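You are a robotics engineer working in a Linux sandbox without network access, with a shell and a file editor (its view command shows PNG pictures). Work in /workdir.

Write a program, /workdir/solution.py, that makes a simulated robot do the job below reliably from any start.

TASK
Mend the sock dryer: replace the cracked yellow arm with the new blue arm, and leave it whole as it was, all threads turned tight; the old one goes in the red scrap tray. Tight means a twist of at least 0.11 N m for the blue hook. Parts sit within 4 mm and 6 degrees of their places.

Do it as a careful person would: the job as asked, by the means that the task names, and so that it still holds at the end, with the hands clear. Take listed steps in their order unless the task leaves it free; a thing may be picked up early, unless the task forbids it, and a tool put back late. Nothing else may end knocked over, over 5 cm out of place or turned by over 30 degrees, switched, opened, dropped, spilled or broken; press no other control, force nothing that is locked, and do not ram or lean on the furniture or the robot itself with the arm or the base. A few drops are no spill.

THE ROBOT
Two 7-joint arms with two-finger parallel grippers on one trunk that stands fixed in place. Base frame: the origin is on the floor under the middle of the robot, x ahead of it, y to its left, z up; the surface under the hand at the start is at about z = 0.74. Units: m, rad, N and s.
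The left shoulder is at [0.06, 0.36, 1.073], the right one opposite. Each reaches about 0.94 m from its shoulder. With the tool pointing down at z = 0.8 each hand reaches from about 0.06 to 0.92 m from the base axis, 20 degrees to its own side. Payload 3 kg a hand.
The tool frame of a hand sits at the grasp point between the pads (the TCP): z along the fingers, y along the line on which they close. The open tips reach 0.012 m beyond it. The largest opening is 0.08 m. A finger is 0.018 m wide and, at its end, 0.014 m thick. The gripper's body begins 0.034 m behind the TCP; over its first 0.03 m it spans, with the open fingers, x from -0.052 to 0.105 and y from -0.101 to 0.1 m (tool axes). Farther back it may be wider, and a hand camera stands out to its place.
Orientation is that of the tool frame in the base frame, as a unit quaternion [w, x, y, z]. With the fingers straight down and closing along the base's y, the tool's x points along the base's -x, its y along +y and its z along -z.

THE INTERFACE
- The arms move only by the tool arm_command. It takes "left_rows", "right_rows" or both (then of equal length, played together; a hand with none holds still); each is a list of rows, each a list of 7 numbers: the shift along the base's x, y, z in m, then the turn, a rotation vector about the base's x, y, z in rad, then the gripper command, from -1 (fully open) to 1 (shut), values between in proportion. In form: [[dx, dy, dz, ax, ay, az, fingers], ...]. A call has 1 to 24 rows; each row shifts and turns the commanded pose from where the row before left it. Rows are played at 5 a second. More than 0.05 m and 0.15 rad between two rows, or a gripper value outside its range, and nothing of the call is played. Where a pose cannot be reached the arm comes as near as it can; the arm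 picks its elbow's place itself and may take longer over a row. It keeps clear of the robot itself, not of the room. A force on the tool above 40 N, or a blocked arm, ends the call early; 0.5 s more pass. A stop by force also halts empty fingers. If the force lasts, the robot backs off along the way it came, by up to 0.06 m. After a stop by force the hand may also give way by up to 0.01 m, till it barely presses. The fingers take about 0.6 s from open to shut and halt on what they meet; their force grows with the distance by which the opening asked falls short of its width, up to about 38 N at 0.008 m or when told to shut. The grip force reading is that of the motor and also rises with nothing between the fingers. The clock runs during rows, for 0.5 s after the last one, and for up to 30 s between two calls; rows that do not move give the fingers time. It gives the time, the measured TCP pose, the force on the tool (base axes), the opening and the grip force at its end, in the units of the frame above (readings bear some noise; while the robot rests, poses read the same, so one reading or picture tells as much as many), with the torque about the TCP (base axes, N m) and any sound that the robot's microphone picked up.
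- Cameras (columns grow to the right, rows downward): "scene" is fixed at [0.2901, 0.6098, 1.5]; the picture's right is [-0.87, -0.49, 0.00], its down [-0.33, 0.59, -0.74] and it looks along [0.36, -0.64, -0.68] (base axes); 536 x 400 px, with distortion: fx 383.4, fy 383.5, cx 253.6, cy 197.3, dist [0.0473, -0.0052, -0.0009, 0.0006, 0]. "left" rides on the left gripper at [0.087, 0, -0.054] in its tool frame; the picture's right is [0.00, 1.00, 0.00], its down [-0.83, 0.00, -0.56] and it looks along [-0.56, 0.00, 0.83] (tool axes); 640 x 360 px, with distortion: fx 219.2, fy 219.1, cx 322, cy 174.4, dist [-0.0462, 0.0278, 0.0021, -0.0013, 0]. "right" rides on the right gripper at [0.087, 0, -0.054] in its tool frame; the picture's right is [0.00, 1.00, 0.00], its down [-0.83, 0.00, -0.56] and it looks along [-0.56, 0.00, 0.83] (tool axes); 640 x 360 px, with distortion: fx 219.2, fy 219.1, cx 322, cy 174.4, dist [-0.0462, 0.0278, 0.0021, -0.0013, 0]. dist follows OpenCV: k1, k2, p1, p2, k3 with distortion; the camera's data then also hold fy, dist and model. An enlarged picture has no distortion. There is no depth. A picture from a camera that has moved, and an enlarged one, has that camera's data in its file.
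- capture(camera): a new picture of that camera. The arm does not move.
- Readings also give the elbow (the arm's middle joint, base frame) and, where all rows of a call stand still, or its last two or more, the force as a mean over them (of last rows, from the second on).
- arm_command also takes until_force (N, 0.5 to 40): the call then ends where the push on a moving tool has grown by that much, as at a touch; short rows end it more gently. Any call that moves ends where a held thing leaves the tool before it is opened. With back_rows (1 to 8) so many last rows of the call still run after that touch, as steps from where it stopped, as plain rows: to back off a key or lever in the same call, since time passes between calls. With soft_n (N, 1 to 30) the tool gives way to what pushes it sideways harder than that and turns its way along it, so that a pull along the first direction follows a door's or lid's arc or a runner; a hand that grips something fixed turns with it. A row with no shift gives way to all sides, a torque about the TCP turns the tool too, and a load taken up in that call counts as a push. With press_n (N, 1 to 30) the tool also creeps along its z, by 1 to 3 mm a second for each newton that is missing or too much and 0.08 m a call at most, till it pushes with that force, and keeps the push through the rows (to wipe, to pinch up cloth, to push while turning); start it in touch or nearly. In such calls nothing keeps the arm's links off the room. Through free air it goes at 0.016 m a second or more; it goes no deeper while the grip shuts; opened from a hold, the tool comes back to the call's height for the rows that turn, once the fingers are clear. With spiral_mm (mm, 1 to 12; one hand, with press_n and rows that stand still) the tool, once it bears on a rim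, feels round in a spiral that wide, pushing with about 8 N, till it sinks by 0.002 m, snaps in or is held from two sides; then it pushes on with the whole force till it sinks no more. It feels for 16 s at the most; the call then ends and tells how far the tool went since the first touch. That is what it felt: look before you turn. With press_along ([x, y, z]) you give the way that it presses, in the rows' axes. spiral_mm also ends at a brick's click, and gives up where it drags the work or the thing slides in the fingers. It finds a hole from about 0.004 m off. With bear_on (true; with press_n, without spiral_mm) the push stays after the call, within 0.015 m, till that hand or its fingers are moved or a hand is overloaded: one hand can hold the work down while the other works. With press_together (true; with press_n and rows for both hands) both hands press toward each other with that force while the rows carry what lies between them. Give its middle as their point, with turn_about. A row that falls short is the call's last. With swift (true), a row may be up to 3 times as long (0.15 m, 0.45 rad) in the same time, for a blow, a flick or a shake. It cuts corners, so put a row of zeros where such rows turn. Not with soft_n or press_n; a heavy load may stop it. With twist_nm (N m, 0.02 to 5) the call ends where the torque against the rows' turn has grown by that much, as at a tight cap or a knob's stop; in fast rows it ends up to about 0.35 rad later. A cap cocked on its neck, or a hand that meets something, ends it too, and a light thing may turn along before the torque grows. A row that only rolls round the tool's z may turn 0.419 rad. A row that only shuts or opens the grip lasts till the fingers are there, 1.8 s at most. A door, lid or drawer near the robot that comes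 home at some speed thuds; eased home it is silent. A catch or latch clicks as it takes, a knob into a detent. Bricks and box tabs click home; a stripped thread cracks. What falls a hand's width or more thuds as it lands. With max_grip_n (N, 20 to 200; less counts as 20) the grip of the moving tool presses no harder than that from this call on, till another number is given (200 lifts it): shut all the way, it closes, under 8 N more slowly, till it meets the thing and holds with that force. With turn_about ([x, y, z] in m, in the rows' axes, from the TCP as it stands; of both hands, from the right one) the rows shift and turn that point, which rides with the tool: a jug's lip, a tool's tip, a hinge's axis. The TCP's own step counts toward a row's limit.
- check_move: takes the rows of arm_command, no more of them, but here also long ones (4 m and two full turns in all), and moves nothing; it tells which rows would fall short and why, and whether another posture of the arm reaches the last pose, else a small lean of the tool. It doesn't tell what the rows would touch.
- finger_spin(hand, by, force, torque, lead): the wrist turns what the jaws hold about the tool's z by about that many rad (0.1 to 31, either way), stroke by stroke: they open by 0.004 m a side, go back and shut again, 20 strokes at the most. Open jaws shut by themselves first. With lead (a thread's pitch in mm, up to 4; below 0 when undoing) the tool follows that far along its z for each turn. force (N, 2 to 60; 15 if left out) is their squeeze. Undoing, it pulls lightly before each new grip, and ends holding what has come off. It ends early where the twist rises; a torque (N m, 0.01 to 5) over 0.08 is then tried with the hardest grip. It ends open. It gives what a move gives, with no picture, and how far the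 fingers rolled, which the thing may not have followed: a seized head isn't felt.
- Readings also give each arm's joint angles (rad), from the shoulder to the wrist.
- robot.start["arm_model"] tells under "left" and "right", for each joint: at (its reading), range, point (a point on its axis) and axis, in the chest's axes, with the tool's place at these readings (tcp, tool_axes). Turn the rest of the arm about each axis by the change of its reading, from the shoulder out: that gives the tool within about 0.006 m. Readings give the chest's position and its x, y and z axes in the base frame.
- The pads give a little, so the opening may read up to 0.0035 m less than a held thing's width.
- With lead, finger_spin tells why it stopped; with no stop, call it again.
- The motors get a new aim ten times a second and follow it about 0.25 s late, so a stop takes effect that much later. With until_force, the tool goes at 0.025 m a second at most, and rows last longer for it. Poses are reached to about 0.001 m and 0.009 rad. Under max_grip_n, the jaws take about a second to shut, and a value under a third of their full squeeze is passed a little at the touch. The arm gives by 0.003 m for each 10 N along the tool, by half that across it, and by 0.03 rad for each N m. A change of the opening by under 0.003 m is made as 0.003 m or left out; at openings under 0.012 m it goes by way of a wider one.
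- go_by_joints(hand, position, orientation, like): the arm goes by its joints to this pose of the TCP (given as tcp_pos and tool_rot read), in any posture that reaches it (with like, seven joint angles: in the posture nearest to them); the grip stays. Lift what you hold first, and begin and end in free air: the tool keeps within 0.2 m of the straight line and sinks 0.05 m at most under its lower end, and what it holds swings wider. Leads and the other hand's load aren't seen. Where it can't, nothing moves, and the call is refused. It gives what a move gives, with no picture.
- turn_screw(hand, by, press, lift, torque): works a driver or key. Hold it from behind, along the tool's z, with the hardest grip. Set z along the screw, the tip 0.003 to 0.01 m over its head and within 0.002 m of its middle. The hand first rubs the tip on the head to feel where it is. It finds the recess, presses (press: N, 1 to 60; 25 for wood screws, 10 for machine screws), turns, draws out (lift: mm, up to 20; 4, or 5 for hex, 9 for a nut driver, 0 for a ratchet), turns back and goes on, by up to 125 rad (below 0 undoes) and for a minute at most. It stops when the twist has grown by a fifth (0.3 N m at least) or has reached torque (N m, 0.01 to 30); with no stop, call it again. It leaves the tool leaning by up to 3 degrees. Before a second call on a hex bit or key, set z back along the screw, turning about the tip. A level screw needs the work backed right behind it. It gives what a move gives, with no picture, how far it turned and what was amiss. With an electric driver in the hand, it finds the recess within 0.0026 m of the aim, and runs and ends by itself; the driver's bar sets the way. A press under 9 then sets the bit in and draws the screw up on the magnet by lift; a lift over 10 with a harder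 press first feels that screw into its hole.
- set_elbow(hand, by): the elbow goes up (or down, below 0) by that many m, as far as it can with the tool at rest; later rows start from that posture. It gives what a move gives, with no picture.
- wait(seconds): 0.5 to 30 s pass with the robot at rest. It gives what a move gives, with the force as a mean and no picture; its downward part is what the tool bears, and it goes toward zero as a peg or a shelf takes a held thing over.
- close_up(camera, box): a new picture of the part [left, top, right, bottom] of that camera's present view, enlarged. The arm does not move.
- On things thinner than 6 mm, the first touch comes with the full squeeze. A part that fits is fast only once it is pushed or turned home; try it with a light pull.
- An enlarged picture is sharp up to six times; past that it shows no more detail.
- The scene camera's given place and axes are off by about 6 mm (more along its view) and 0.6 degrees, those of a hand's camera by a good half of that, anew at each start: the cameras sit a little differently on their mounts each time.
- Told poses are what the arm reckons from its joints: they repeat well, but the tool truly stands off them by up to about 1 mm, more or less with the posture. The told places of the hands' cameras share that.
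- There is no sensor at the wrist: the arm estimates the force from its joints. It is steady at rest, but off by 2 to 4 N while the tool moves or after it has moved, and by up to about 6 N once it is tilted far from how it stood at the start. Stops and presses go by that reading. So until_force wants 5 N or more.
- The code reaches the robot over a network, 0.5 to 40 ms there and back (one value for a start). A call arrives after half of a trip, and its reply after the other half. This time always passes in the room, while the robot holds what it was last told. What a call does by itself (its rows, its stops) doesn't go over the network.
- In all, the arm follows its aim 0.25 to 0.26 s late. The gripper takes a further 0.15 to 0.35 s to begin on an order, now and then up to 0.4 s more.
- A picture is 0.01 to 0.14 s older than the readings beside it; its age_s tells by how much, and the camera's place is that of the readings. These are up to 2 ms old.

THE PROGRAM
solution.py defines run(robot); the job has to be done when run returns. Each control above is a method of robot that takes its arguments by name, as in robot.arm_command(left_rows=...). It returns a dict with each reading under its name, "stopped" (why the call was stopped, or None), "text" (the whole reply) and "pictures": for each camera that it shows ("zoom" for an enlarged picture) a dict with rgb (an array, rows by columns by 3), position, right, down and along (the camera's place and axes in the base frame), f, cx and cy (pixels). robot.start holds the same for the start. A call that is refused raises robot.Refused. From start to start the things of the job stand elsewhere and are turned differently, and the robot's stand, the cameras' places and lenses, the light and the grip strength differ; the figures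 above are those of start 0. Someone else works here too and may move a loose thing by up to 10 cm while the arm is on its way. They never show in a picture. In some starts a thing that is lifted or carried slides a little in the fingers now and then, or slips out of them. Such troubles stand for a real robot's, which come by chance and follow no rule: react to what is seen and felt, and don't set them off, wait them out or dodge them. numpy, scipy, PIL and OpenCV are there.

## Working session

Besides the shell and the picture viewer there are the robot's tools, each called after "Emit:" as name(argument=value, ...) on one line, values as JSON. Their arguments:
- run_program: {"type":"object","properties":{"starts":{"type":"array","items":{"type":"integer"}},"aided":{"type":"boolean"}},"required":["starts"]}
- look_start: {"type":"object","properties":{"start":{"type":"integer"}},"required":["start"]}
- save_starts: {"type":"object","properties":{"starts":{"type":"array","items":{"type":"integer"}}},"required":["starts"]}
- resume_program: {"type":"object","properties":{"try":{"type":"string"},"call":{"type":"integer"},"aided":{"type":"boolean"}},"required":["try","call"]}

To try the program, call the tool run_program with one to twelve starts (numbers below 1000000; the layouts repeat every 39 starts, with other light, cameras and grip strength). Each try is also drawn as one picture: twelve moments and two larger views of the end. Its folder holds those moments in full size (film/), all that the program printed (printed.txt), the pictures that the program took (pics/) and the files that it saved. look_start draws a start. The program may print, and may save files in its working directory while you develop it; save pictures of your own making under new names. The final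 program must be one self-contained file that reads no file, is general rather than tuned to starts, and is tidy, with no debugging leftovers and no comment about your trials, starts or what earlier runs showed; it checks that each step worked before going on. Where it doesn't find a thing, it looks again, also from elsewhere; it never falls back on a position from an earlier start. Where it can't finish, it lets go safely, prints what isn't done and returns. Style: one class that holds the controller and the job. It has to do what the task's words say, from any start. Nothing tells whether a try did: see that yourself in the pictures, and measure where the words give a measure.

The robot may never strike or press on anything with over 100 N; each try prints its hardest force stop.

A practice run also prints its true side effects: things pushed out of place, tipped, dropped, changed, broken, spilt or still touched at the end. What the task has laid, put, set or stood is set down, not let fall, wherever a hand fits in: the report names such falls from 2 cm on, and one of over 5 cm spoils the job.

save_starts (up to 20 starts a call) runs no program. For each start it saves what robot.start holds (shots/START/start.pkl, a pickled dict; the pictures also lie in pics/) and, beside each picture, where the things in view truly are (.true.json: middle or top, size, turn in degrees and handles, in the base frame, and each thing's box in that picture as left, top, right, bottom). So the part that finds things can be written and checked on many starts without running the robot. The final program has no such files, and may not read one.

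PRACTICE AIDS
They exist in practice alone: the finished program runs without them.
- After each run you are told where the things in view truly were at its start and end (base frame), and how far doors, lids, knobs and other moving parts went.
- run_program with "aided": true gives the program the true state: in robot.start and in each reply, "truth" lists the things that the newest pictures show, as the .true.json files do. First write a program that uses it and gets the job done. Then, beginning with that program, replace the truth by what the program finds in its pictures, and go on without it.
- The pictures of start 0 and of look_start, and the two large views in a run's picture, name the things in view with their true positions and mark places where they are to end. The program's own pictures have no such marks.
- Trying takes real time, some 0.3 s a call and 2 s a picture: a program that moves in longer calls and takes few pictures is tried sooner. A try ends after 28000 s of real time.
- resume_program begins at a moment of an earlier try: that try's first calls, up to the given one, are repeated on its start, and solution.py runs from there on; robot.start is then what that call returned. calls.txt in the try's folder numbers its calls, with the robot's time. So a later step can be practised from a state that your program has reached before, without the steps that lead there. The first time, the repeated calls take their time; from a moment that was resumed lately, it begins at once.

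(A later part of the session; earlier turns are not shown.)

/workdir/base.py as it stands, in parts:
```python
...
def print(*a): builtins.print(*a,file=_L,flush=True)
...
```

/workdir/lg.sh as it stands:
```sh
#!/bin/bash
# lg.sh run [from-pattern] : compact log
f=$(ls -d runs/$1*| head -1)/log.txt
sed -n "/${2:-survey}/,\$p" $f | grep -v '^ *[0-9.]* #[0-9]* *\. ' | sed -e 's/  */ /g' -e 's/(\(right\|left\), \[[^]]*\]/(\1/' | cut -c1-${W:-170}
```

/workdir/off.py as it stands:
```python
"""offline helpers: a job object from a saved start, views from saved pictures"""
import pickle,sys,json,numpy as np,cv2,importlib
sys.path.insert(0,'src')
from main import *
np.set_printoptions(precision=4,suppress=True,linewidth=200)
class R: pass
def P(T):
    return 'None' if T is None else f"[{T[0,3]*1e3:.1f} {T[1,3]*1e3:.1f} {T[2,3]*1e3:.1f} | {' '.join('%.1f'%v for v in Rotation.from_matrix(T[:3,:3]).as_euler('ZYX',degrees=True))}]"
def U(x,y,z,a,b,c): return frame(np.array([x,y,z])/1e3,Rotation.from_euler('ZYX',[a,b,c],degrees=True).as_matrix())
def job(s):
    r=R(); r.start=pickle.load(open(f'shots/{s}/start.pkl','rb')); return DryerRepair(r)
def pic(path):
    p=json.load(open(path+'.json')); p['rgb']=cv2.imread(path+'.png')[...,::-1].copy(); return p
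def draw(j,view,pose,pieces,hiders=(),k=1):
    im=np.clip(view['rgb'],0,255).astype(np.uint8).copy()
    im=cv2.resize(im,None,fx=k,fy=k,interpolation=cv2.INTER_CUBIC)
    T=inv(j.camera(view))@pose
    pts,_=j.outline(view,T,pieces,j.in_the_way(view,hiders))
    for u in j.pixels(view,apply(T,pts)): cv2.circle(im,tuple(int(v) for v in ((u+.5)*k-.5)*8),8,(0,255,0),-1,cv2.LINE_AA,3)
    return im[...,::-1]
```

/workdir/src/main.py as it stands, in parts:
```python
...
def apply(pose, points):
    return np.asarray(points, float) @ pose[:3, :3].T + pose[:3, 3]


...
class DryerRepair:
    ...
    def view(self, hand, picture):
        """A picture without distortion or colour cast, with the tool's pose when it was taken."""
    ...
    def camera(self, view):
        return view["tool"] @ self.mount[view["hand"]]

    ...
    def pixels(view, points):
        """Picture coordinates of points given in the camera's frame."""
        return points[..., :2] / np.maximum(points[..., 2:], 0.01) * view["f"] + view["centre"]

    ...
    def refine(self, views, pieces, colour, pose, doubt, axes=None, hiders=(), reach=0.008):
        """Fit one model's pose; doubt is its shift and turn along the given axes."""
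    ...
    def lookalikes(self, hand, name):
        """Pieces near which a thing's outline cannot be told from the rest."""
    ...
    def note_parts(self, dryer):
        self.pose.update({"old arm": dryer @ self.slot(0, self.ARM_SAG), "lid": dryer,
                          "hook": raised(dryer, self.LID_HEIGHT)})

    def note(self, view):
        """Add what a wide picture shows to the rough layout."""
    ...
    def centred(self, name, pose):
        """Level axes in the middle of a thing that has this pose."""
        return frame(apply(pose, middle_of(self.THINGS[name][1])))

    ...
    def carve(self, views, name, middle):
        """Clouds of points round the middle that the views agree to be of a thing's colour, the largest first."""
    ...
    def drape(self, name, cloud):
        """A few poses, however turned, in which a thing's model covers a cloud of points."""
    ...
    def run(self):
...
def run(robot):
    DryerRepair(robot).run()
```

```bash
cd /workdir && W=190 ./lg.sh 027_start11 put_aside | head -50; echo; W=190 ./lg.sh 027_start34 put_aside | head -30; echo;  W=190 ./lg.sh 027_start13 fit_hook | grep -v 'TRUTH blue arm' | head -70
```

```text
 145.5 #98 > put_aside(right, right)
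 145.5 #98 < free_place() = [565.8 -247.8 738.9 | 60.0 0.0 0.0] 
 146.4 #100 STOP stopped (right hand): the held thing left the tool; the commanded pose is now the measured
 146.4 #100 TEXT ['heard: thud', 'stopped (right hand): the held thing left the tool; the commanded pose is now the measured one']
 149.3 #100 ! put_aside RuntimeError('the hook slipped out of the right hand')
 149.3 #100 ! take_off RuntimeError('the hook slipped out of the right hand')
 149.3 #100 > locate(right, hook)
 149.3 #100 > hunt(right, hook, [ 0.5657 -0.2481 0.9525])
 154.4 #103 TRUTH blue arm [0.68, -0.144, 0.784] -90.0 1
 154.4 #103 TRUTH blue arm [0.762, -0.097, 0.784] -30.0 1
 154.4 #103 TRUTH blue arm [0.762, -0.003, 0.784] 30.0 1
 154.4 #103 TRUTH blue arm [0.68, 0.044, 0.784] 90.0 1
 154.4 #103 TRUTH blue arm [0.598, -0.097, 0.784] -150.0 1
 154.4 #103 TRUTH blue hook [0.666, -0.186, 0.75] -30.0 100
 154.4 #103 TRUTH cracked yellow arm [0.598, -0.003, 0.784] 150.0 1
 159.2 #107 < recognise() = ([625.1 -217.8 772.8 | 105.6 -40.5 118.3], 0.2427) 
 159.2 #107 < hunt = ([625.1 -217.8 772.8 | 105.6 -40.5 118.3], 0.2427) 
 159.2 #107 > hunt(right, hook, [ 0.5798 -0.0499 0.8199])
 169.2 #114 < recognise() = (None, 0.0000) 
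 169.2 #114 < hunt = (None, 0.0000) 
 169.2 #114 > hunt(right, hook, [ 0.5798 -0.3499 0.8199])
 179.2 #121 < recognise() = ([629.4 -231.2 778.9 | 101.0 -57.2 128.5], 0.3059) 
 179.2 #121 < hunt = ([629.4 -231.2 778.9 | 101.0 -57.2 128.5], 0.3059) 
 179.2 #121 > hunt(left, hook, [0.5798 0.2501 0.8199])
 190.7 #129 < recognise() = (None, 0.0000) 
 190.7 #129 < hunt = (None, 0.0000) 
 190.7 #129 > hunt(right, hook, [ 0.7798 -0.1999 0.8199])
 201.9 #137 < recognise() = ([697.4 -161.4 753.5 | -126.7 86.7 4.1], 0.1987) 
 201.9 #137 < hunt = ([697.4 -161.4 753.5 | -126.7 86.7 4.1], 0.1987) 
 201.9 #137 > hunt(left, hook, [0.7798 0.1001 0.8199])
 214.3 #145 < recognise() = ([1080.0 -153.6 870.0 | -110.1 12.0 68.3], 0.2227) 
 214.3 #145 < hunt = ([1080.0 -153.6 870.0 | -110.1 12.0 68.3], 0.2227) 
 214.3 #145 ! locate LookupError('the hook was not found')
 214.3 #145 > withdraw()
 218.0 #146 cpu 4.386737039000001

 142.8 #98 > put_aside(right, right)
 142.8 #98 < free_place() = [626.9 -307.9 740.4 | 60.0 0.0 0.0] 
 146.9 #102 TRUTH blue arm [0.78, -0.195, 0.784] -90.0 1
 146.9 #102 TRUTH blue arm [0.862, -0.147, 0.784] -30.0 1
 146.9 #102 TRUTH blue arm [0.862, -0.053, 0.784] 30.0 1
 146.9 #102 TRUTH blue arm [0.78, -0.006, 0.784] 90.0 1
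 146.9 #102 TRUTH blue arm [0.698, -0.147, 0.784] -150.0 1
 146.9 #102 TRUTH blue hook [0.627, -0.309, 0.915] -120.0 1
 146.9 #102 TRUTH cracked yellow arm [0.698, -0.053, 0.784] 150.0 1
 146.9 #102 > put_down(right)
 146.9 #103 < examine() = ([627.0 -306.4 872.2 | 60.3 -0.6 0.6], 0.8624) 
 146.9 #103 grip change(tool frame) [-0.3 -0.2 1.1 | -0.2 -0.4 -0.6] now [627.0 -306.4 872.2 | 60.3 -0.6 0.6]
 146.9 #104 STOP stopped in row 4 (right hand): the held thing left the tool; the commanded pose is now the
 146.9 #104 TEXT ['heard: thud']
 148.3 #104 ! put_down RuntimeError('the hook slipped out of the right hand')
 148.3 #104 ! put_aside RuntimeError('the hook slipped out of the right hand')
 148.3 #104 ! take_off RuntimeError('the hook slipped out of the right hand')
 148.3 #104 > locate(right, hook)
 148.3 #104 > hunt(right, hook, [ 0.6272 -0.3072 0.8383])
 154.9 #108 TRUTH blue hook [0.572, -0.322, 0.75] -61.0 99
 159.6 #112 < recognise() = (None, 0.0000) 
 159.6 #112 < hunt = (None, 0.0000) 
 159.6 #112 > hunt(right, hook, [ 0.6796 -0.0985 0.8214])
 169.5 #119 < recognise() = ([572.4 -288.7 810.4 | -154.7 4.0 -150.8], 0.1694) 
 169.5 #119 < hunt = ([572.4 -288.7 810.4 | -154.7 4.0 -150.8], 0.1694) 
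 169.5 #119 > hunt(right, hook, [ 0.6796 -0.3985 0.8214])
 179.4 #126 < recognise() = ([538.2 -344.7 758.7 | 121.9 84.7 89.8], 0.2458) 
 179.4 #126 < hunt = ([538.2 -344.7 758.7 | 121.9 84.7 89.8], 0.2458) 
 179.4 #126 > hunt(left, hook, [0.6796 0.2015 0.8214])
 190.9 #134 < recognise() = (None, 0.0000) 

 388.9 #266 > fit_hook(hook)
 388.9 #266 > fetch(hook, <function DryerRepair.fetch_for.<locals>.aim at 0x7fb297a41940>, left)
 388.9 #266 < choose_grip() = (left, ([0.0 0.0 78.0 | -0.0 0.0 180.0], 0.0080)) 
 388.9 #266 > pick_up(left, hook, ([0.0 0.0 78.0 | -0.0 0.0 180.0], 0.0080))
 394.0 #270 < examine() = ([628.0 601.1 739.1 | 150.1 -0.0 -0.0], 0.7976) 
 397.0 #274 < settle(left) = None tcp [628.1 600.9 846.8 | -30.1 -0.1 0.0] F[0.3, -0.1, 1.0] M[-0.01, -0.11, 0.04] op 0.0304
 399.6 #275 < feel(left) = 0.0007 tcp [628.2 601.4 817.7 | -29.5 0.0 0.1] F[-0.6, 0.4, -0.3] M[-0.03, -0.2, 0.14] op 0.0304
 404.4 #277 < feel(left, 15) = 0.0003 tcp [628.0 601.2 862.6 | -29.5 -0.1 0.1] F[0.5, -0.6, 1.3] M[0.06, -0.04, -0.03] op 0.0074
 404.4 #277 < fetch = left 
 404.4 #277 > let_in(left, 0.0100, 0.0030)
 408.7 #280 TRUTH blue hook [0.78, 0.047, 0.955] -69.0 1
 408.7 #280 < examine() = ([780.2 46.9 911.6 | 111.1 0.9 0.3], 0.7216) 
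 408.7 #280 grip change(tool frame) [0.5 -0.2 -0.0 | 0.0 -1.1 0.2] now [780.2 46.9 911.6 | 111.1 0.9 0.3]
 409.9 #282 TRUTH blue hook [0.781, 0.048, 0.92] -69.0 1
 409.9 #282 dryer [780.1 50.6 818.9 | 150.1 -0.0 -0.0] change [1.5 -2.0 -0.0 | 0.1 -0.0 0.0]
 413.5 #287 < settle(left, [-0.0009 -0.0005 0.0786]) = None tcp [780.6 49.8 940.4 | -68.8 1.2 0.4] F[-0.1, -0.7, 0.8] M[0.05, -0.05, 0.06] op 0.0074
 413.5 #288 STOP stopped in row 8 (left hand): the force on the tool changed by as much as was asked; the c
 415.6 #289 STOP stopped in row 2 (left hand): the force on the tool changed by as much as was asked; the c
 416.5 #289 < feel(left, 6) = 0.0041 tcp [779.5 50.3 921.4 | -68.8 1.2 0.4] F[0.2, -0.7, 0.5] M[0.08, -0.05, 0.11] op 0.0074
 416.5 #289 > start_thread(left)
 418.6 #290 < turn_hook(left, -1.5617, 0.2000) = None tcp [780.0 50.0 921.1 | -158.8 1.2 0.5] F[0.8, 1.0, 3.9] M[-0.02, 0.09, 0.03] op 0.0074
 420.4 #292 < is_fast(left) = True tcp [780.0 50.0 921.1 | -158.4 1.2 0.5] F[1.1, 0.8, 2.7] M[-0.04, 0.04, 0.0] op 0.0074
 420.4 #292 > screw_on(left)
 427.1 #296 < regrip(left, 3.1416) = None tcp [780.4 50.0 919.5 | 21.2 0.3 -0.3] F[0.4, -1.2, 1.5] M[-0.12, -0.16, -0.03] op 0.0074
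 430.6 #297 < turn_hook(left, -3.1327, 0.2500) = None tcp [779.5 49.7 918.9 | -158.4 0.2 -0.2] F[-3.7, -2.6, 0.7] M[0.07, -0.12, 0.03] op 0.0071
 438.3 #301 < regrip(left, 3.1416) = None tcp [780.6 50.1 918.6 | 21.3 -0.1 -0.1] F[1.5, -3.7, 2.2] M[0.16, 0.09, 0.08] op 0.0074
 441.5 #302 < turn_hook(left, -3.1344, 0.2500) = None tcp [779.4 49.6 917.8 | -158.3 0.1 0.1] F[-1.9, -3.0, 1.0] M[0.23, -0.02, 0.12] op 0.0077
 448.8 #306 < regrip(left, 3.1416) = None tcp [780.1 49.7 918.1 | 21.3 -0.0 0.1] F[0.8, 0.7, 3.2] M[-0.06, 0.11, 0.09] op 0.0074
 451.9 #307 < turn_hook(left, -3.1351, 0.2500) = None tcp [779.6 49.7 917.7 | -158.6 0.3 0.1] F[1.2, -5.0, 1.9] M[0.29, -0.08, 0.13] op 0.0071
 458.6 #311 < regrip(left, 3.1416) = None tcp [781.0 50.2 918.4 | 21.2 0.1 0.0] F[0.0, -1.6, 1.8] M[0.17, -0.16, 0.1] op 0.0071
 461.7 #312 < turn_hook(left, -3.1321, 0.2500) = None tcp [778.9 49.4 917.6 | -158.7 0.0 -0.1] F[-8.2, 0.1, 0.7] M[0.2, -0.09, 0.07] op 0.0071
 468.8 #316 < regrip(left, 3.1416) = None tcp [780.0 50.0 916.9 | 20.7 0.3 -0.2] F[0.5, -2.5, 0.4] M[0.04, -0.31, 0.11] op 0.0074
 471.9 #317 < turn_hook(left, -3.1246, 0.2500) = None tcp [779.5 49.8 916.4 | -158.6 0.2 -0.3] F[1.2, -4.7, 1.2] M[0.15, 0.0, 0.08] op 0.0071
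 478.9 #321 < regrip(left, 3.1416) = None tcp [780.2 50.0 916.7 | 21.0 0.1 0.1] F[3.2, -2.8, 0.3] M[0.18, -0.02, 0.05] op 0.0071
 482.0 #322 < turn_hook(left, -3.1288, 0.2500) = None tcp [779.5 49.6 916.0 | -158.4 0.1 0.2] F[0.4, -3.1, 0.4] M[-0.04, -0.13, 0.06] op 0.0071
 488.9 #326 < regrip(left, 3.1416) = None tcp [780.3 50.0 915.6 | 21.1 0.0 -0.1] F[0.9, -2.8, 1.1] M[-0.09, -0.15, 0.04] op 0.0074
 490.6 #327 < turn_hook(left, -1.3552, 0.2500) = None tcp [780.1 49.6 915.4 | -56.6 -0.1 -0.1] F[1.8, -4.6, 1.8] M[0.18, -0.05, 0.04] op 0.0071
 497.2 #329 < turn_hook(left, -1.7750, 0.0700) = None tcp [779.8 49.9 915.1 | -158.3 -0.2 -0.2] F[0.3, -4.1, 0.9] M[0.19, -0.16, 0.12] op 0.0071
 503.9 #333 < regrip(left, 3.1416) = None tcp [780.0 50.0 915.1 | 21.6 -0.1 -0.2] F[1.2, -1.9, 0.8] M[-0.09, -0.11, 0.03] op 0.0074
 509.6 #335 STOP stopped in row 5 (left hand): the torque grew by the amount asked; the commanded pose is n
 511.0 #335 < turn_hook(left, -3.1391, 0.0700) = stopped in row 5 (left hand): the torque grew by the amount asked; the commanded pose is now the measured one tcp [779.9 49.6 913.9 | -87.5 0
 511.0 #335 > tighten(left)
 512.1 #336 < twist(left) = -0.2000 tcp [779.9 49.6 913.9 | -87.4 -0.1 -1.0] F[1.1, -0.4, 1.6] M[0.02, 0.14, -0.2] op 0.0081
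 513.1 #337 < turn_hook(left, -0.0350, 0.0200) = None tcp [779.8 49.4 912.3 | -88.9 0.0 -1.0] F[3.6, -0.4, 1.2] M[-0.02, 0.11, 0.04] op 0.0081
 514.3 #338 < twist(left) = -0.0700 tcp [779.9 49.4 911.9 | -89.0 -0.1 -0.6] F[-0.8, 1.3, 0.7] M[-0.21, -0.14, -0.07] op 0.0077
 515.2 #339 < turn_hook(left, -0.0350, 0.0200) = None tcp [780.1 49.8 910.8 | -90.2 -0.2 -0.6] F[-1.6, 0.8, -0.5] M[-0.06, -0.21, 0.45] op 0.0077
 516.4 #340 < twist(left) = 0.3900 tcp [780.2 49.8 910.8 | -90.2 -0.2 -0.5] F[-2.1, 0.8, -0.3] M[-0.08, -0.18, 0.39] op 0.0077
 516.4 #341 STOP stopped in row 2 (left hand): the held thing left the tool; the commanded pose is now the 
 518.4 #341 ! turn_hook RuntimeError('the hook slipped out of the left hand')
 518.4 #341 ! tighten RuntimeError('the hook slipped out of the left hand')
 518.4 #341 ! screw_on RuntimeError('the hook slipped out of the left hand')
 518.4 #341 ! fit_hook RuntimeError('the hook slipped out of the left hand')
 518.4 #341 > locate(left, hook)
 518.4 #341 > hunt(left, hook, [0.7787 0.0498 0.8704])
 523.3 #345 TRUTH blue hook [0.78, 0.05, 0.882] -89.0 0
 528.0 #349 < recognise() = ([770.9 40.3 874.2 | -147.1 38.8 -171.4], 0.2574) 
 528.0 #349 < hunt = ([770.9 40.3 874.2 | -147.1 38.8 -171.4], 0.2574) 
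 528.0 #349 > hunt(left, hook, [0.6801 0.0506 0.8189])
 537.8 #356 < recognise() = ([804.5 50.3 806.7 | 0.1 0.4 9.3], 0.2923) 
 537.8 #356 < hunt = ([804.5 50.3 806.7 | 0.1 0.4 9.3], 0.2923) 
 537.8 #356 > hunt(right, hook, [ 0.6801 -0.2494 0.8189])
 550.8 #364 < recognise() = ([733.9 -27.0 894.1 | -3.4 -65.2 -124.5], 0.2866) 
 550.8 #364 < hunt = ([733.9 -27.0 894.1 | -3.4 -65.2 -124.5], 0.2866) 
 550.8 #364 > hunt(left, hook, [0.6801 0.3506 0.8189])
 561.9 #372 < recognise() = ([779.2 95.3 933.1 | -57.2 3.3 158.3], 0.2381) 
 561.9 #372 < hunt = ([779.2 95.3 933.1 | -57.2 3.3 158.3], 0.2381) 
 561.9 #372 > hunt(right, hook, [ 0.8801 -0.0994 0.8189])
 574.5 #380 < recognise() = ([796.8 69.2 811.0 | 73.3 -9.3 -2.0], 0.2867) 
 574.5 #380 < hunt = ([796.8 69.2 811.0 | 73.3 -9.3 -2.0], 0.2867) 
 574.5 #380 > hunt(left, hook, [0.8801 0.2006 0.8189])
```

```bash
cd /workdir && W=190 ./lg.sh 027_start21 'fit_part(new' | head -75
```

```text
 256.8 #177 > fit_part(new arm)
 256.8 #177 > fetch(new arm, <function DryerRepair.fetch_for.<locals>.aim at 0x7f6005b9ea20>, right)
 256.8 #177 < choose_grip() = (right, ([77.0 0.0 -7.0 | -0.0 0.0 180.0], 0.0100)) 
 256.8 #177 > pick_up(right, new arm, ([77.0 0.0 -7.0 | -0.0 0.0 180.0], 0.0100))
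 265.0 #181 < examine() = ([594.5 -379.6 831.4 | 0.0 -0.2 -0.1], 0.9342) 
 269.7 #187 < settle(right) = None tcp [671.8 -379.6 855.1 | -179.9 0.1 0.1] F[0.0, 0.1, 0.4] M[-0.22, -0.13, -0.2] op 0.0316
 272.3 #188 < feel(right) = 0.0006 tcp [671.6 -379.4 824.1 | -179.9 0.1 0.1] F[-0.9, -0.1, 1.4] M[-0.36, -0.06, -0.16] op 0.0316
 277.1 #190 < feel(right, 15) = 0.0006 tcp [671.0 -379.3 869.3 | -179.9 0.1 0.1] F[0.3, 0.2, 0.1] M[0.08, 0.04, -0.25] op 0.0099
 277.1 #190 < fetch = right 
 277.1 #190 > let_in(right, 0.0380, 0.0030)
 286.3 #194 TRUTH blue arm [0.598, -0.003, 0.882] 150.0 0
 286.3 #194 < examine() = ([666.0 -42.7 915.3 | 149.8 -0.7 -0.3], 0.9346) 
 286.3 #194 grip change(tool frame) [-0.4 -0.3 0.9 | 0.0 0.3 -0.0] now [666.0 -42.7 915.3 | 149.8 -0.7 -0.3]
 287.3 #196 TRUTH blue arm [0.597, -0.002, 0.849] 150.0 1
 287.3 #196 dryer [681.6 -50.1 819.5 | 150.0 -0.0 0.0] change [-1.7 -0.5 -0.0 | -0.0 -0.0 -0.0]
 288.8 #198 < settle(right, [-0.0776 -0.0004 -0.0061]) = None tcp [601.2 -2.8 860.8 | -30.2 -0.5 -0.1] F[0.5, 0.5, 0.8] M[-0.15, -0.14, -0.07] op 0.0099
 288.8 #199 STOP stopped in row 7 (right hand): the force on the tool changed by as much as was asked; the 
 290.8 #200 STOP stopped in row 3 (right hand): the force on the tool changed by as much as was asked; the 
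 292.0 #201 STOP stopped in row 5 (right hand): the force on the tool changed by as much as was asked; the 
 293.5 #201 < feel(right, 6) = 0.0294 tcp [601.1 -1.5 839.3 | -30.2 -0.6 -0.2] F[0.5, -0.5, 1.1] M[-0.01, 0.05, -0.21] op 0.0099
 296.0 #202 < feel(right, 15) = 0.0015 tcp [600.6 -2.9 871.2 | -30.2 -0.6 -0.2] F[-1.4, 2.1, -0.9] M[-0.2, -0.38, -0.26] op 0.0099
 296.0 #202 ! let_in RuntimeError('the new arm did not go into its seat')
 296.0 #202 ! fit_part RuntimeError('the new arm did not go into its seat')
 296.0 #202 > fit_part(new arm)
 296.0 #202 > fetch(new arm, <function DryerRepair.fetch_for.<locals>.aim at 0x7f601a303c40>, right)
 296.0 #202 < fetch = right 
 296.0 #202 > let_in(right, 0.0380, 0.0030)
 296.7 #204 TRUTH blue arm [0.604, -0.005, 0.884] 150.0 10
 296.7 #204 < examine() = ([666.5 -41.3 927.1 | 150.2 8.1 0.0], 0.9902) 
 296.7 #204 grip change(tool frame) [-0.0 -0.1 1.2 | 0.1 -8.3 -0.0] now [666.5 -41.3 927.1 | 150.2 8.1 0.0]
 297.7 #206 TRUTH blue arm [0.601, -0.002, 0.849] 150.0 2
 297.7 #206 dryer [681.0 -49.8 819.5 | 150.1 -0.0 0.0] change [0.7 -0.0 -0.0 | 0.1 0.0 0.0]
 301.4 #211 < settle(right, [-0.0759 -0.0005 -0.016 ]) = None tcp [600.0 -2.7 862.1 | -30.0 7.8 0.0] F[-0.2, -0.4, 0.0] M[-0.09, -0.07, -0.41] op 0.0099
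 301.4 #212 STOP stopped in row 7 (right hand): the force on the tool changed by as much as was asked; the 
 303.2 #213 STOP stopped in row 4 (right hand): the force on the tool changed by as much as was asked; the 
 304.5 #214 STOP stopped in row 3 (right hand): the force on the tool changed by as much as was asked; the 
 305.7 #214 < feel(right, 6) = 0.0334 tcp [600.4 -1.8 844.5 | -30.1 8.0 -0.1] F[-0.9, 1.7, -0.2] M[-0.26, 0.0, -0.16] op 0.0099
 308.0 #215 < feel(right, 15) = 0.0007 tcp [600.7 -2.3 871.7 | -30.1 7.9 -0.1] F[0.2, 0.9, -1.2] M[0.09, -0.05, -0.31] op 0.0099
 308.0 #215 ! let_in RuntimeError('the new arm did not go into its seat')
 308.0 #215 ! fit_part RuntimeError('the new arm did not go into its seat')
 308.0 #215 > fit_part(new arm)
 308.0 #215 > fetch(new arm, <function DryerRepair.fetch_for.<locals>.aim at 0x7f601a303c40>, right)
 308.0 #215 < fetch = right 
 308.0 #215 > let_in(right, 0.0380, 0.0030)
 308.9 #217 TRUTH blue arm [0.601, -0.004, 0.884] 150.0 5
 308.9 #217 < examine() = ([666.2 -41.1 922.3 | 150.3 3.6 0.2], 1.0000) 
 308.9 #217 grip change(tool frame) [0.1 -0.1 -0.2 | -0.0 -3.6 0.0] now [666.2 -41.1 922.3 | 150.3 3.6 0.2]
 309.9 #219 TRUTH blue arm [0.6, -0.003, 0.85] 150.0 1
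 309.9 #219 dryer [681.0 -50.2 819.5 | 149.8 -0.0 0.0] change [-0.2 0.3 -0.0 | -0.3 0.0 -0.0]
 314.3 #225 < settle(right, [-0.0747 -0.0006 -0.0209]) = None tcp [600.4 -2.5 862.1 | -30.2 11.5 -0.1] F[0.6, 0.2, 0.1] M[0.09, 0.09, -0.13] op 0.0099
 314.3 #226 STOP stopped in row 7 (right hand): the force on the tool changed by as much as was asked; the 
 316.2 #227 STOP stopped in row 5 (right hand): the force on the tool changed by as much as was asked; the 
 317.8 #228 STOP stopped in row 5 (right hand): the force on the tool changed by as much as was asked; the 
 319.3 #228 < feel(right, 6) = 0.0242 tcp [600.5 -2.5 835.1 | -30.2 11.1 -0.0] F[-0.9, 1.3, 0.4] M[-0.33, -0.15, -0.25] op 0.0099
 322.2 #229 < feel(right, 15) = 0.0006 tcp [600.5 -3.1 872.0 | -30.2 11.7 -0.2] F[-0.1, 0.9, -1.7] M[-0.1, -0.13, -0.3] op 0.0099
 322.2 #229 ! let_in RuntimeError('the new arm did not go into its seat')
 322.2 #229 ! fit_part RuntimeError('the new arm did not go into its seat')
 322.2 #229 > fit_part(new arm)
 322.2 #229 > fetch(new arm, <function DryerRepair.fetch_for.<locals>.aim at 0x7f601a303c40>, right)
 322.2 #229 < fetch = right 
 322.2 #229 > let_in(right, 0.0380, 0.0030)
 322.9 #231 TRUTH blue arm [0.605, -0.006, 0.885] 150.0 14
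 322.9 #231 < examine() = ([665.2 -41.6 930.3 | 149.7 10.3 -0.3], 1.0000) 
 322.9 #231 grip change(tool frame) [-0.4 0.1 1.1 | 0.0 -10.2 -0.0] now [665.2 -41.6 930.3 | 149.7 10.3 -0.3]
 324.0 #233 TRUTH blue arm [0.601, -0.003, 0.851] 150.0 3
 324.0 #233 dryer [679.7 -50.2 819.5 | 149.9 -0.0 0.0] change [1.2 0.7 -0.0 | 0.2 0.0 0.0]
 328.4 #239 < settle(right, [-0.0702 -0.0004 -0.0328]) = None tcp [598.9 -3.0 863.4 | -30.2 21.8 -0.3] F[-0.6, 0.6, 1.0] M[-0.15, -0.13, -0.28] op 0.0099
 328.4 #240 STOP stopped in row 13 (right hand): the force on the tool changed by as much as was asked; the
 331.6 #241 STOP stopped in row 3 (right hand): the force on the tool changed by as much as was asked; the 
 332.8 #241 < feel(right, 6) = 0.0103 tcp [597.9 -2.7 822.3 | -30.2 21.9 -0.3] F[-0.1, -0.1, 1.8] M[-0.06, 0.13, -0.22] op 0.0099
 336.3 #242 < feel(right, 15) = 0.0011 tcp [598.4 -3.4 872.4 | -30.2 21.8 -0.3] F[-1.2, -0.5, -1.4] M[-0.05, -0.2, -0.35] op 0.0099
 336.3 #242 ! let_in RuntimeError('the new arm did not go into its seat')
 336.3 #242 ! fit_part RuntimeError('the new arm did not go into its seat')
 336.3 #242 > fit_part(new arm)
 336.3 #242 > fetch(new arm, <function DryerRepair.fetch_for.<locals>.aim at 0x7f601a303c40>, right)
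```

```bash
cd /workdir && cat >> off.py <<'E'
import re,glob
def from_run(run):
    s=int(run.split('start')[1]); j=job(s)
    for h in ('right','left'): j.note(j.view(h,j.robot.start['pictures'][h]))
    for l in open(f'runs/{run}/log.txt'):
        m=re.search(r'mount (\w+) \[(.*?)\] dryer \[(.*?)\]',l)
        if m:
            f=lambda t:U(*[float(v) for v in t.replace('|',' ').split()])
            h=m[1]; j.mount[h]=j.told_mount[h]@f(m[2]); j.dryer[h]=f(m[3]); j.table=j.dryer[h][2,3]-j.HUB_HEIGHT; j.note_parts(j.dryer[h])
    return j
def wides(run):
    return [p[:-4] for p in sorted(glob.glob(f'runs/{run}/pics/*.png')) if ('left' in p or 'right' in p) and '000_' not in p]
E
./py - <<'E'
from off import *
for r in ('027_start11','027_start34','027_start13'): print([w.split('/')[-1] for w in wides(r)])
E
grep -n "fingers missed" -B8 runs/027_start13/log.txt | cut -c1-200 | head -30
```

```text
['005_left', '010_left', '014_left', '020_right', '025_right', '030_right', '033_right', '126_right', '128_right', '131_right', '134_right', '136_right', '139_right', '142_right', '144_right', '147_right', '151_left', '153_left', '156_left', '160_right', '162_right', '165_right', '169_left', '171_left', '174_left']
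['005_left', '009_left', '014_left', '020_right', '025_right', '030_right', '033_right', '124_right', '131_right', '134_right', '136_right', '139_right', '142_right', '144_right', '147_right', '150_right', '152_right', '156_left', '159_left', '161_left', '165_right', '168_right', '170_right', '175_left', '177_left', '179_left']
['005_right', '009_right', '014_right', '020_left', '025_left', '030_left', '033_left', '067_left', '142_left', '152_left', '154_left', '169_left', '179_left', '181_left', '184_left', '199_left', '211_left', '213_left', '216_right', '242_left', '245_left', '272_left', '304_left', '307_left', '391_left', '393_left', '395_left', '398_left', '400_left', '403_left', '407_right', '409_right', '411_right', '415_left', '417_left', '419_left', '424_right', '426_right', '428_right', '432_left', '434_left', '436_left']
27-  44.1 #37     < fetch = left 
28-  44.1 #37     > unscrew(left)
29-  46.2 #38       < turn_hook(left, 1.9329, 0.2500) = None tcp [779.7 50.1 916.5 | 22.1 -0.1 -0.0] F[-1.5, -1.2, 3.7] M[0.04, -0.12, 0.04] op 0.0071
30-  48.8 #40       < is_fast(left) = True tcp [779.7 50.1 916.5 | 21.7 -0.1 -0.1] F[-1.8, -0.5, 4.4] M[0.07, -0.06, 0.02] op 0.0071
31-  55.9 #44       < regrip(left, -3.1416) = None tcp [780.5 50.1 915.4 | -158.1 -0.1 -0.1] F[-2.6, 1.4, 0.3] M[-0.04, -0.34, 0.02] op 0.0074
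32-  59.0 #45       < turn_hook(left, 3.1385, 0.2500) = None tcp [779.5 49.4 916.0 | 22.0 -0.1 0.1] F[-4.6, 1.4, 2.0] M[0.01, -0.19, -0.07] op 0.0071
33-  60.8 #47       < is_fast(left) = True tcp [779.4 49.4 916.0 | 22.0 -0.0 0.2] F[-4.8, 1.5, 2.0] M[0.06, -0.19, -0.09] op 0.0071
34-  66.4 #51       STOP stopped in row 3 (left hand): the held thing left the tool; the commanded pose is now the 
35:  70.0 #52       ! regrip RuntimeError('the fingers missed the hook')
36:  70.0 #52     ! unscrew RuntimeError('the fingers missed the hook')
37:  70.0 #52   ! take_off RuntimeError('the fingers missed the hook')
```

```bash
cd /workdir && cat > /tmp/d.py <<'E'
from off import *
import time
ims=[]
for run,names,h,mid in (('027_start11',('126_right','128_right','131_right'),'right',(.5657,-.2481,.9)),('027_start34',('131_right','134_right','136_right'),'right',(.6272,-.3072,.8)),('027_start13',('391_left','393_left','395_left'),'left',(.7787,.0498,.87))):
    j=from_run(run)
    views=[dict(j.view(h,pic(f'runs/{run}/pics/{n}')),opening=0.08) for n in names]
    cl=j.carve(views,'hook',np.array(mid))
    print(run,[(len(c),c.mean(0)) for c in cl])
    for v in views:
        im=np.clip(v['rgb'],0,255).astype(np.uint8)[...,::-1].copy()
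        for c in cl:
            for u in j.pixels(v,apply(inv(j.camera(v)),c[::3])): cv2.circle(im,tuple(int(x) for x in u),0,(0,255,0),-1)
        ims.append(im)
cv2.imwrite('m.png',np.vstack([np.hstack(ims[i:i+3]) for i in (0,3,6)]))
E
./py /tmp/d.py
```

```text
027_start11 [(323, array([ 0.6567, -0.2051,  0.7535]))]
027_start34 [(343, array([ 0.5834, -0.3137,  0.7546]))]
027_start13 [(422, array([0.6958, 0.0984, 0.8106])), (378, array([0.7927, 0.0486, 0.8438]))]
```

View /workdir/m.png

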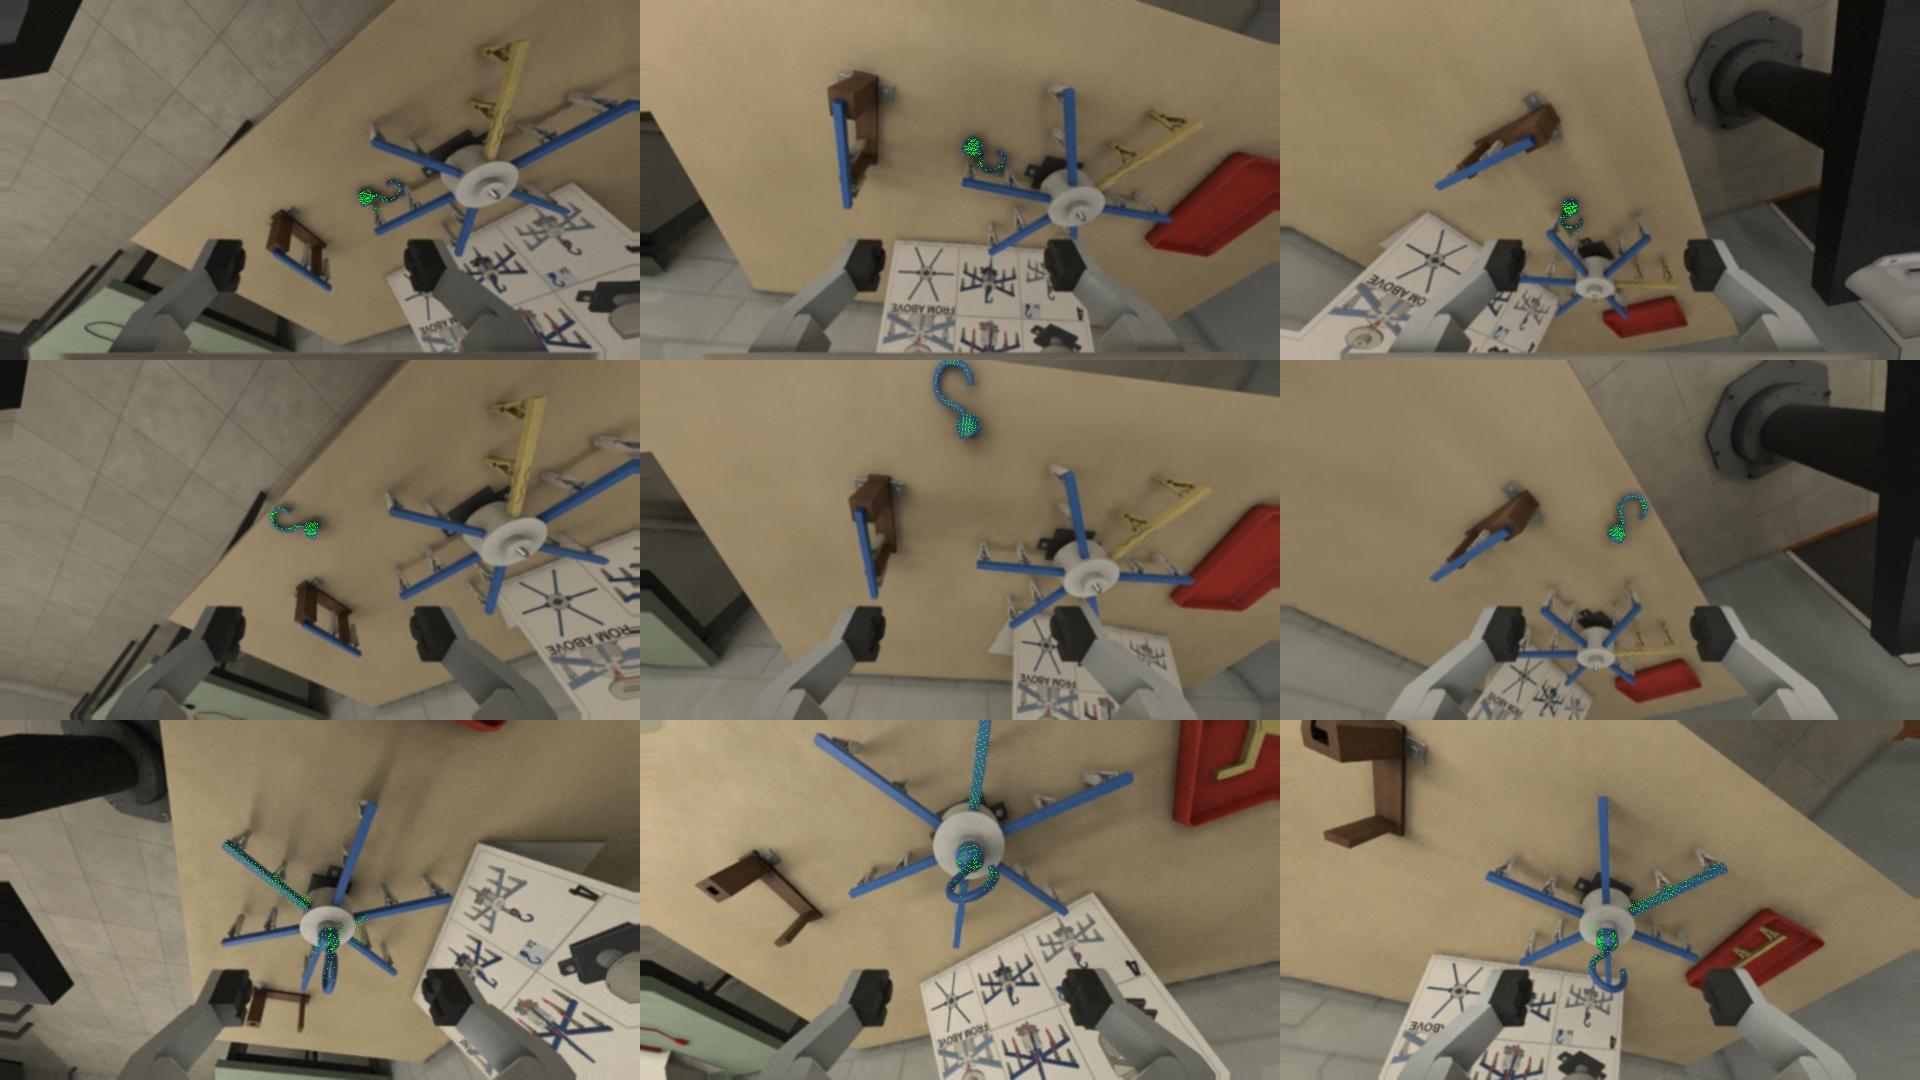

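```bash
cd /workdir && cat > /tmp/e.py <<'E'
from off import *
import time
ims=[]
for run,names,h,mid in (('027_start11',('126_right','128_right','131_right'),'right',(.5657,-.2481,.9)),('027_start34',('131_right','134_right','136_right'),'right',(.6272,-.3072,.8))):
    j=from_run(run)
    views=[dict(j.view(h,pic(f'runs/{run}/pics/{n}')),opening=0.08) for n in names]
    c=j.carve(views,'hook',np.array(mid))[0]
    t=time.time(); ps=j.drape('hook',c); print(time.time()-t)
    row=[]
    for p in ps:
        q,sh=j.refine(views,j.HOOK,'blue',p,[.005]*3+[.15]*3,j.centred('hook',p),j.lookalikes(h,'hook'))
        print(P(p),P(q),round(sh,2),apply(q,np.vstack(j.HOOK))[:,2].min()-j.table)
        u=j.pixels(views[0],apply(inv(j.camera(views[0])),c.mean(0))).astype(int)*3
        row.append(np.vstack([draw(j,views[0],x,j.HOOK,k=3)[u[1]-100:u[1]+100,u[0]-150:u[0]+150] for x in (p,q)]))
    ims.append(np.hstack(row))
cv2.imwrite('m.png',np.vstack(ims))
E
./py /tmp/e.py
```

```text
0.1565392017364502
[692.1 -164.4 737.6 | 71.1 -58.5 -21.4] [691.5 -169.0 735.5 | 67.4 -56.9 -20.7] 0.19 -0.015919144190475465
[627.5 -222.5 773.8 | 112.0 -36.7 118.2] [627.7 -222.4 767.8 | 121.7 -40.1 105.2] 0.22 -0.0009351733331613987
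[635.7 -203.8 803.8 | 63.9 -22.8 157.5] [636.8 -205.7 803.9 | 66.0 -20.4 154.1] 0.14 -0.007740373393234079
[639.0 -236.1 739.0 | 19.7 64.1 -36.8] [639.5 -235.5 738.7 | 12.9 59.0 -39.3] 0.12 -0.013809429608412804
0.1600353717803955
[527.6 -336.0 759.8 | 107.8 -58.9 95.1] [525.7 -336.7 761.3 | 106.8 -55.9 97.2] 0.11 -0.004607154140238157
[532.7 -341.0 757.1 | -67.7 75.3 -95.4] [536.5 -338.0 758.0 | -86.9 80.6 -111.2] 0.2 -0.010256164717451166
[527.0 -333.6 748.9 | 112.9 -33.9 83.9] [533.8 -332.5 750.1 | 114.6 -33.0 85.2] 0.18 -0.005231298442804233
[523.2 -328.0 754.4 | -76.7 44.4 -90.7] [524.0 -329.3 759.0 | -77.7 42.6 -92.8] 0.1 -0.0013644325882894437
```

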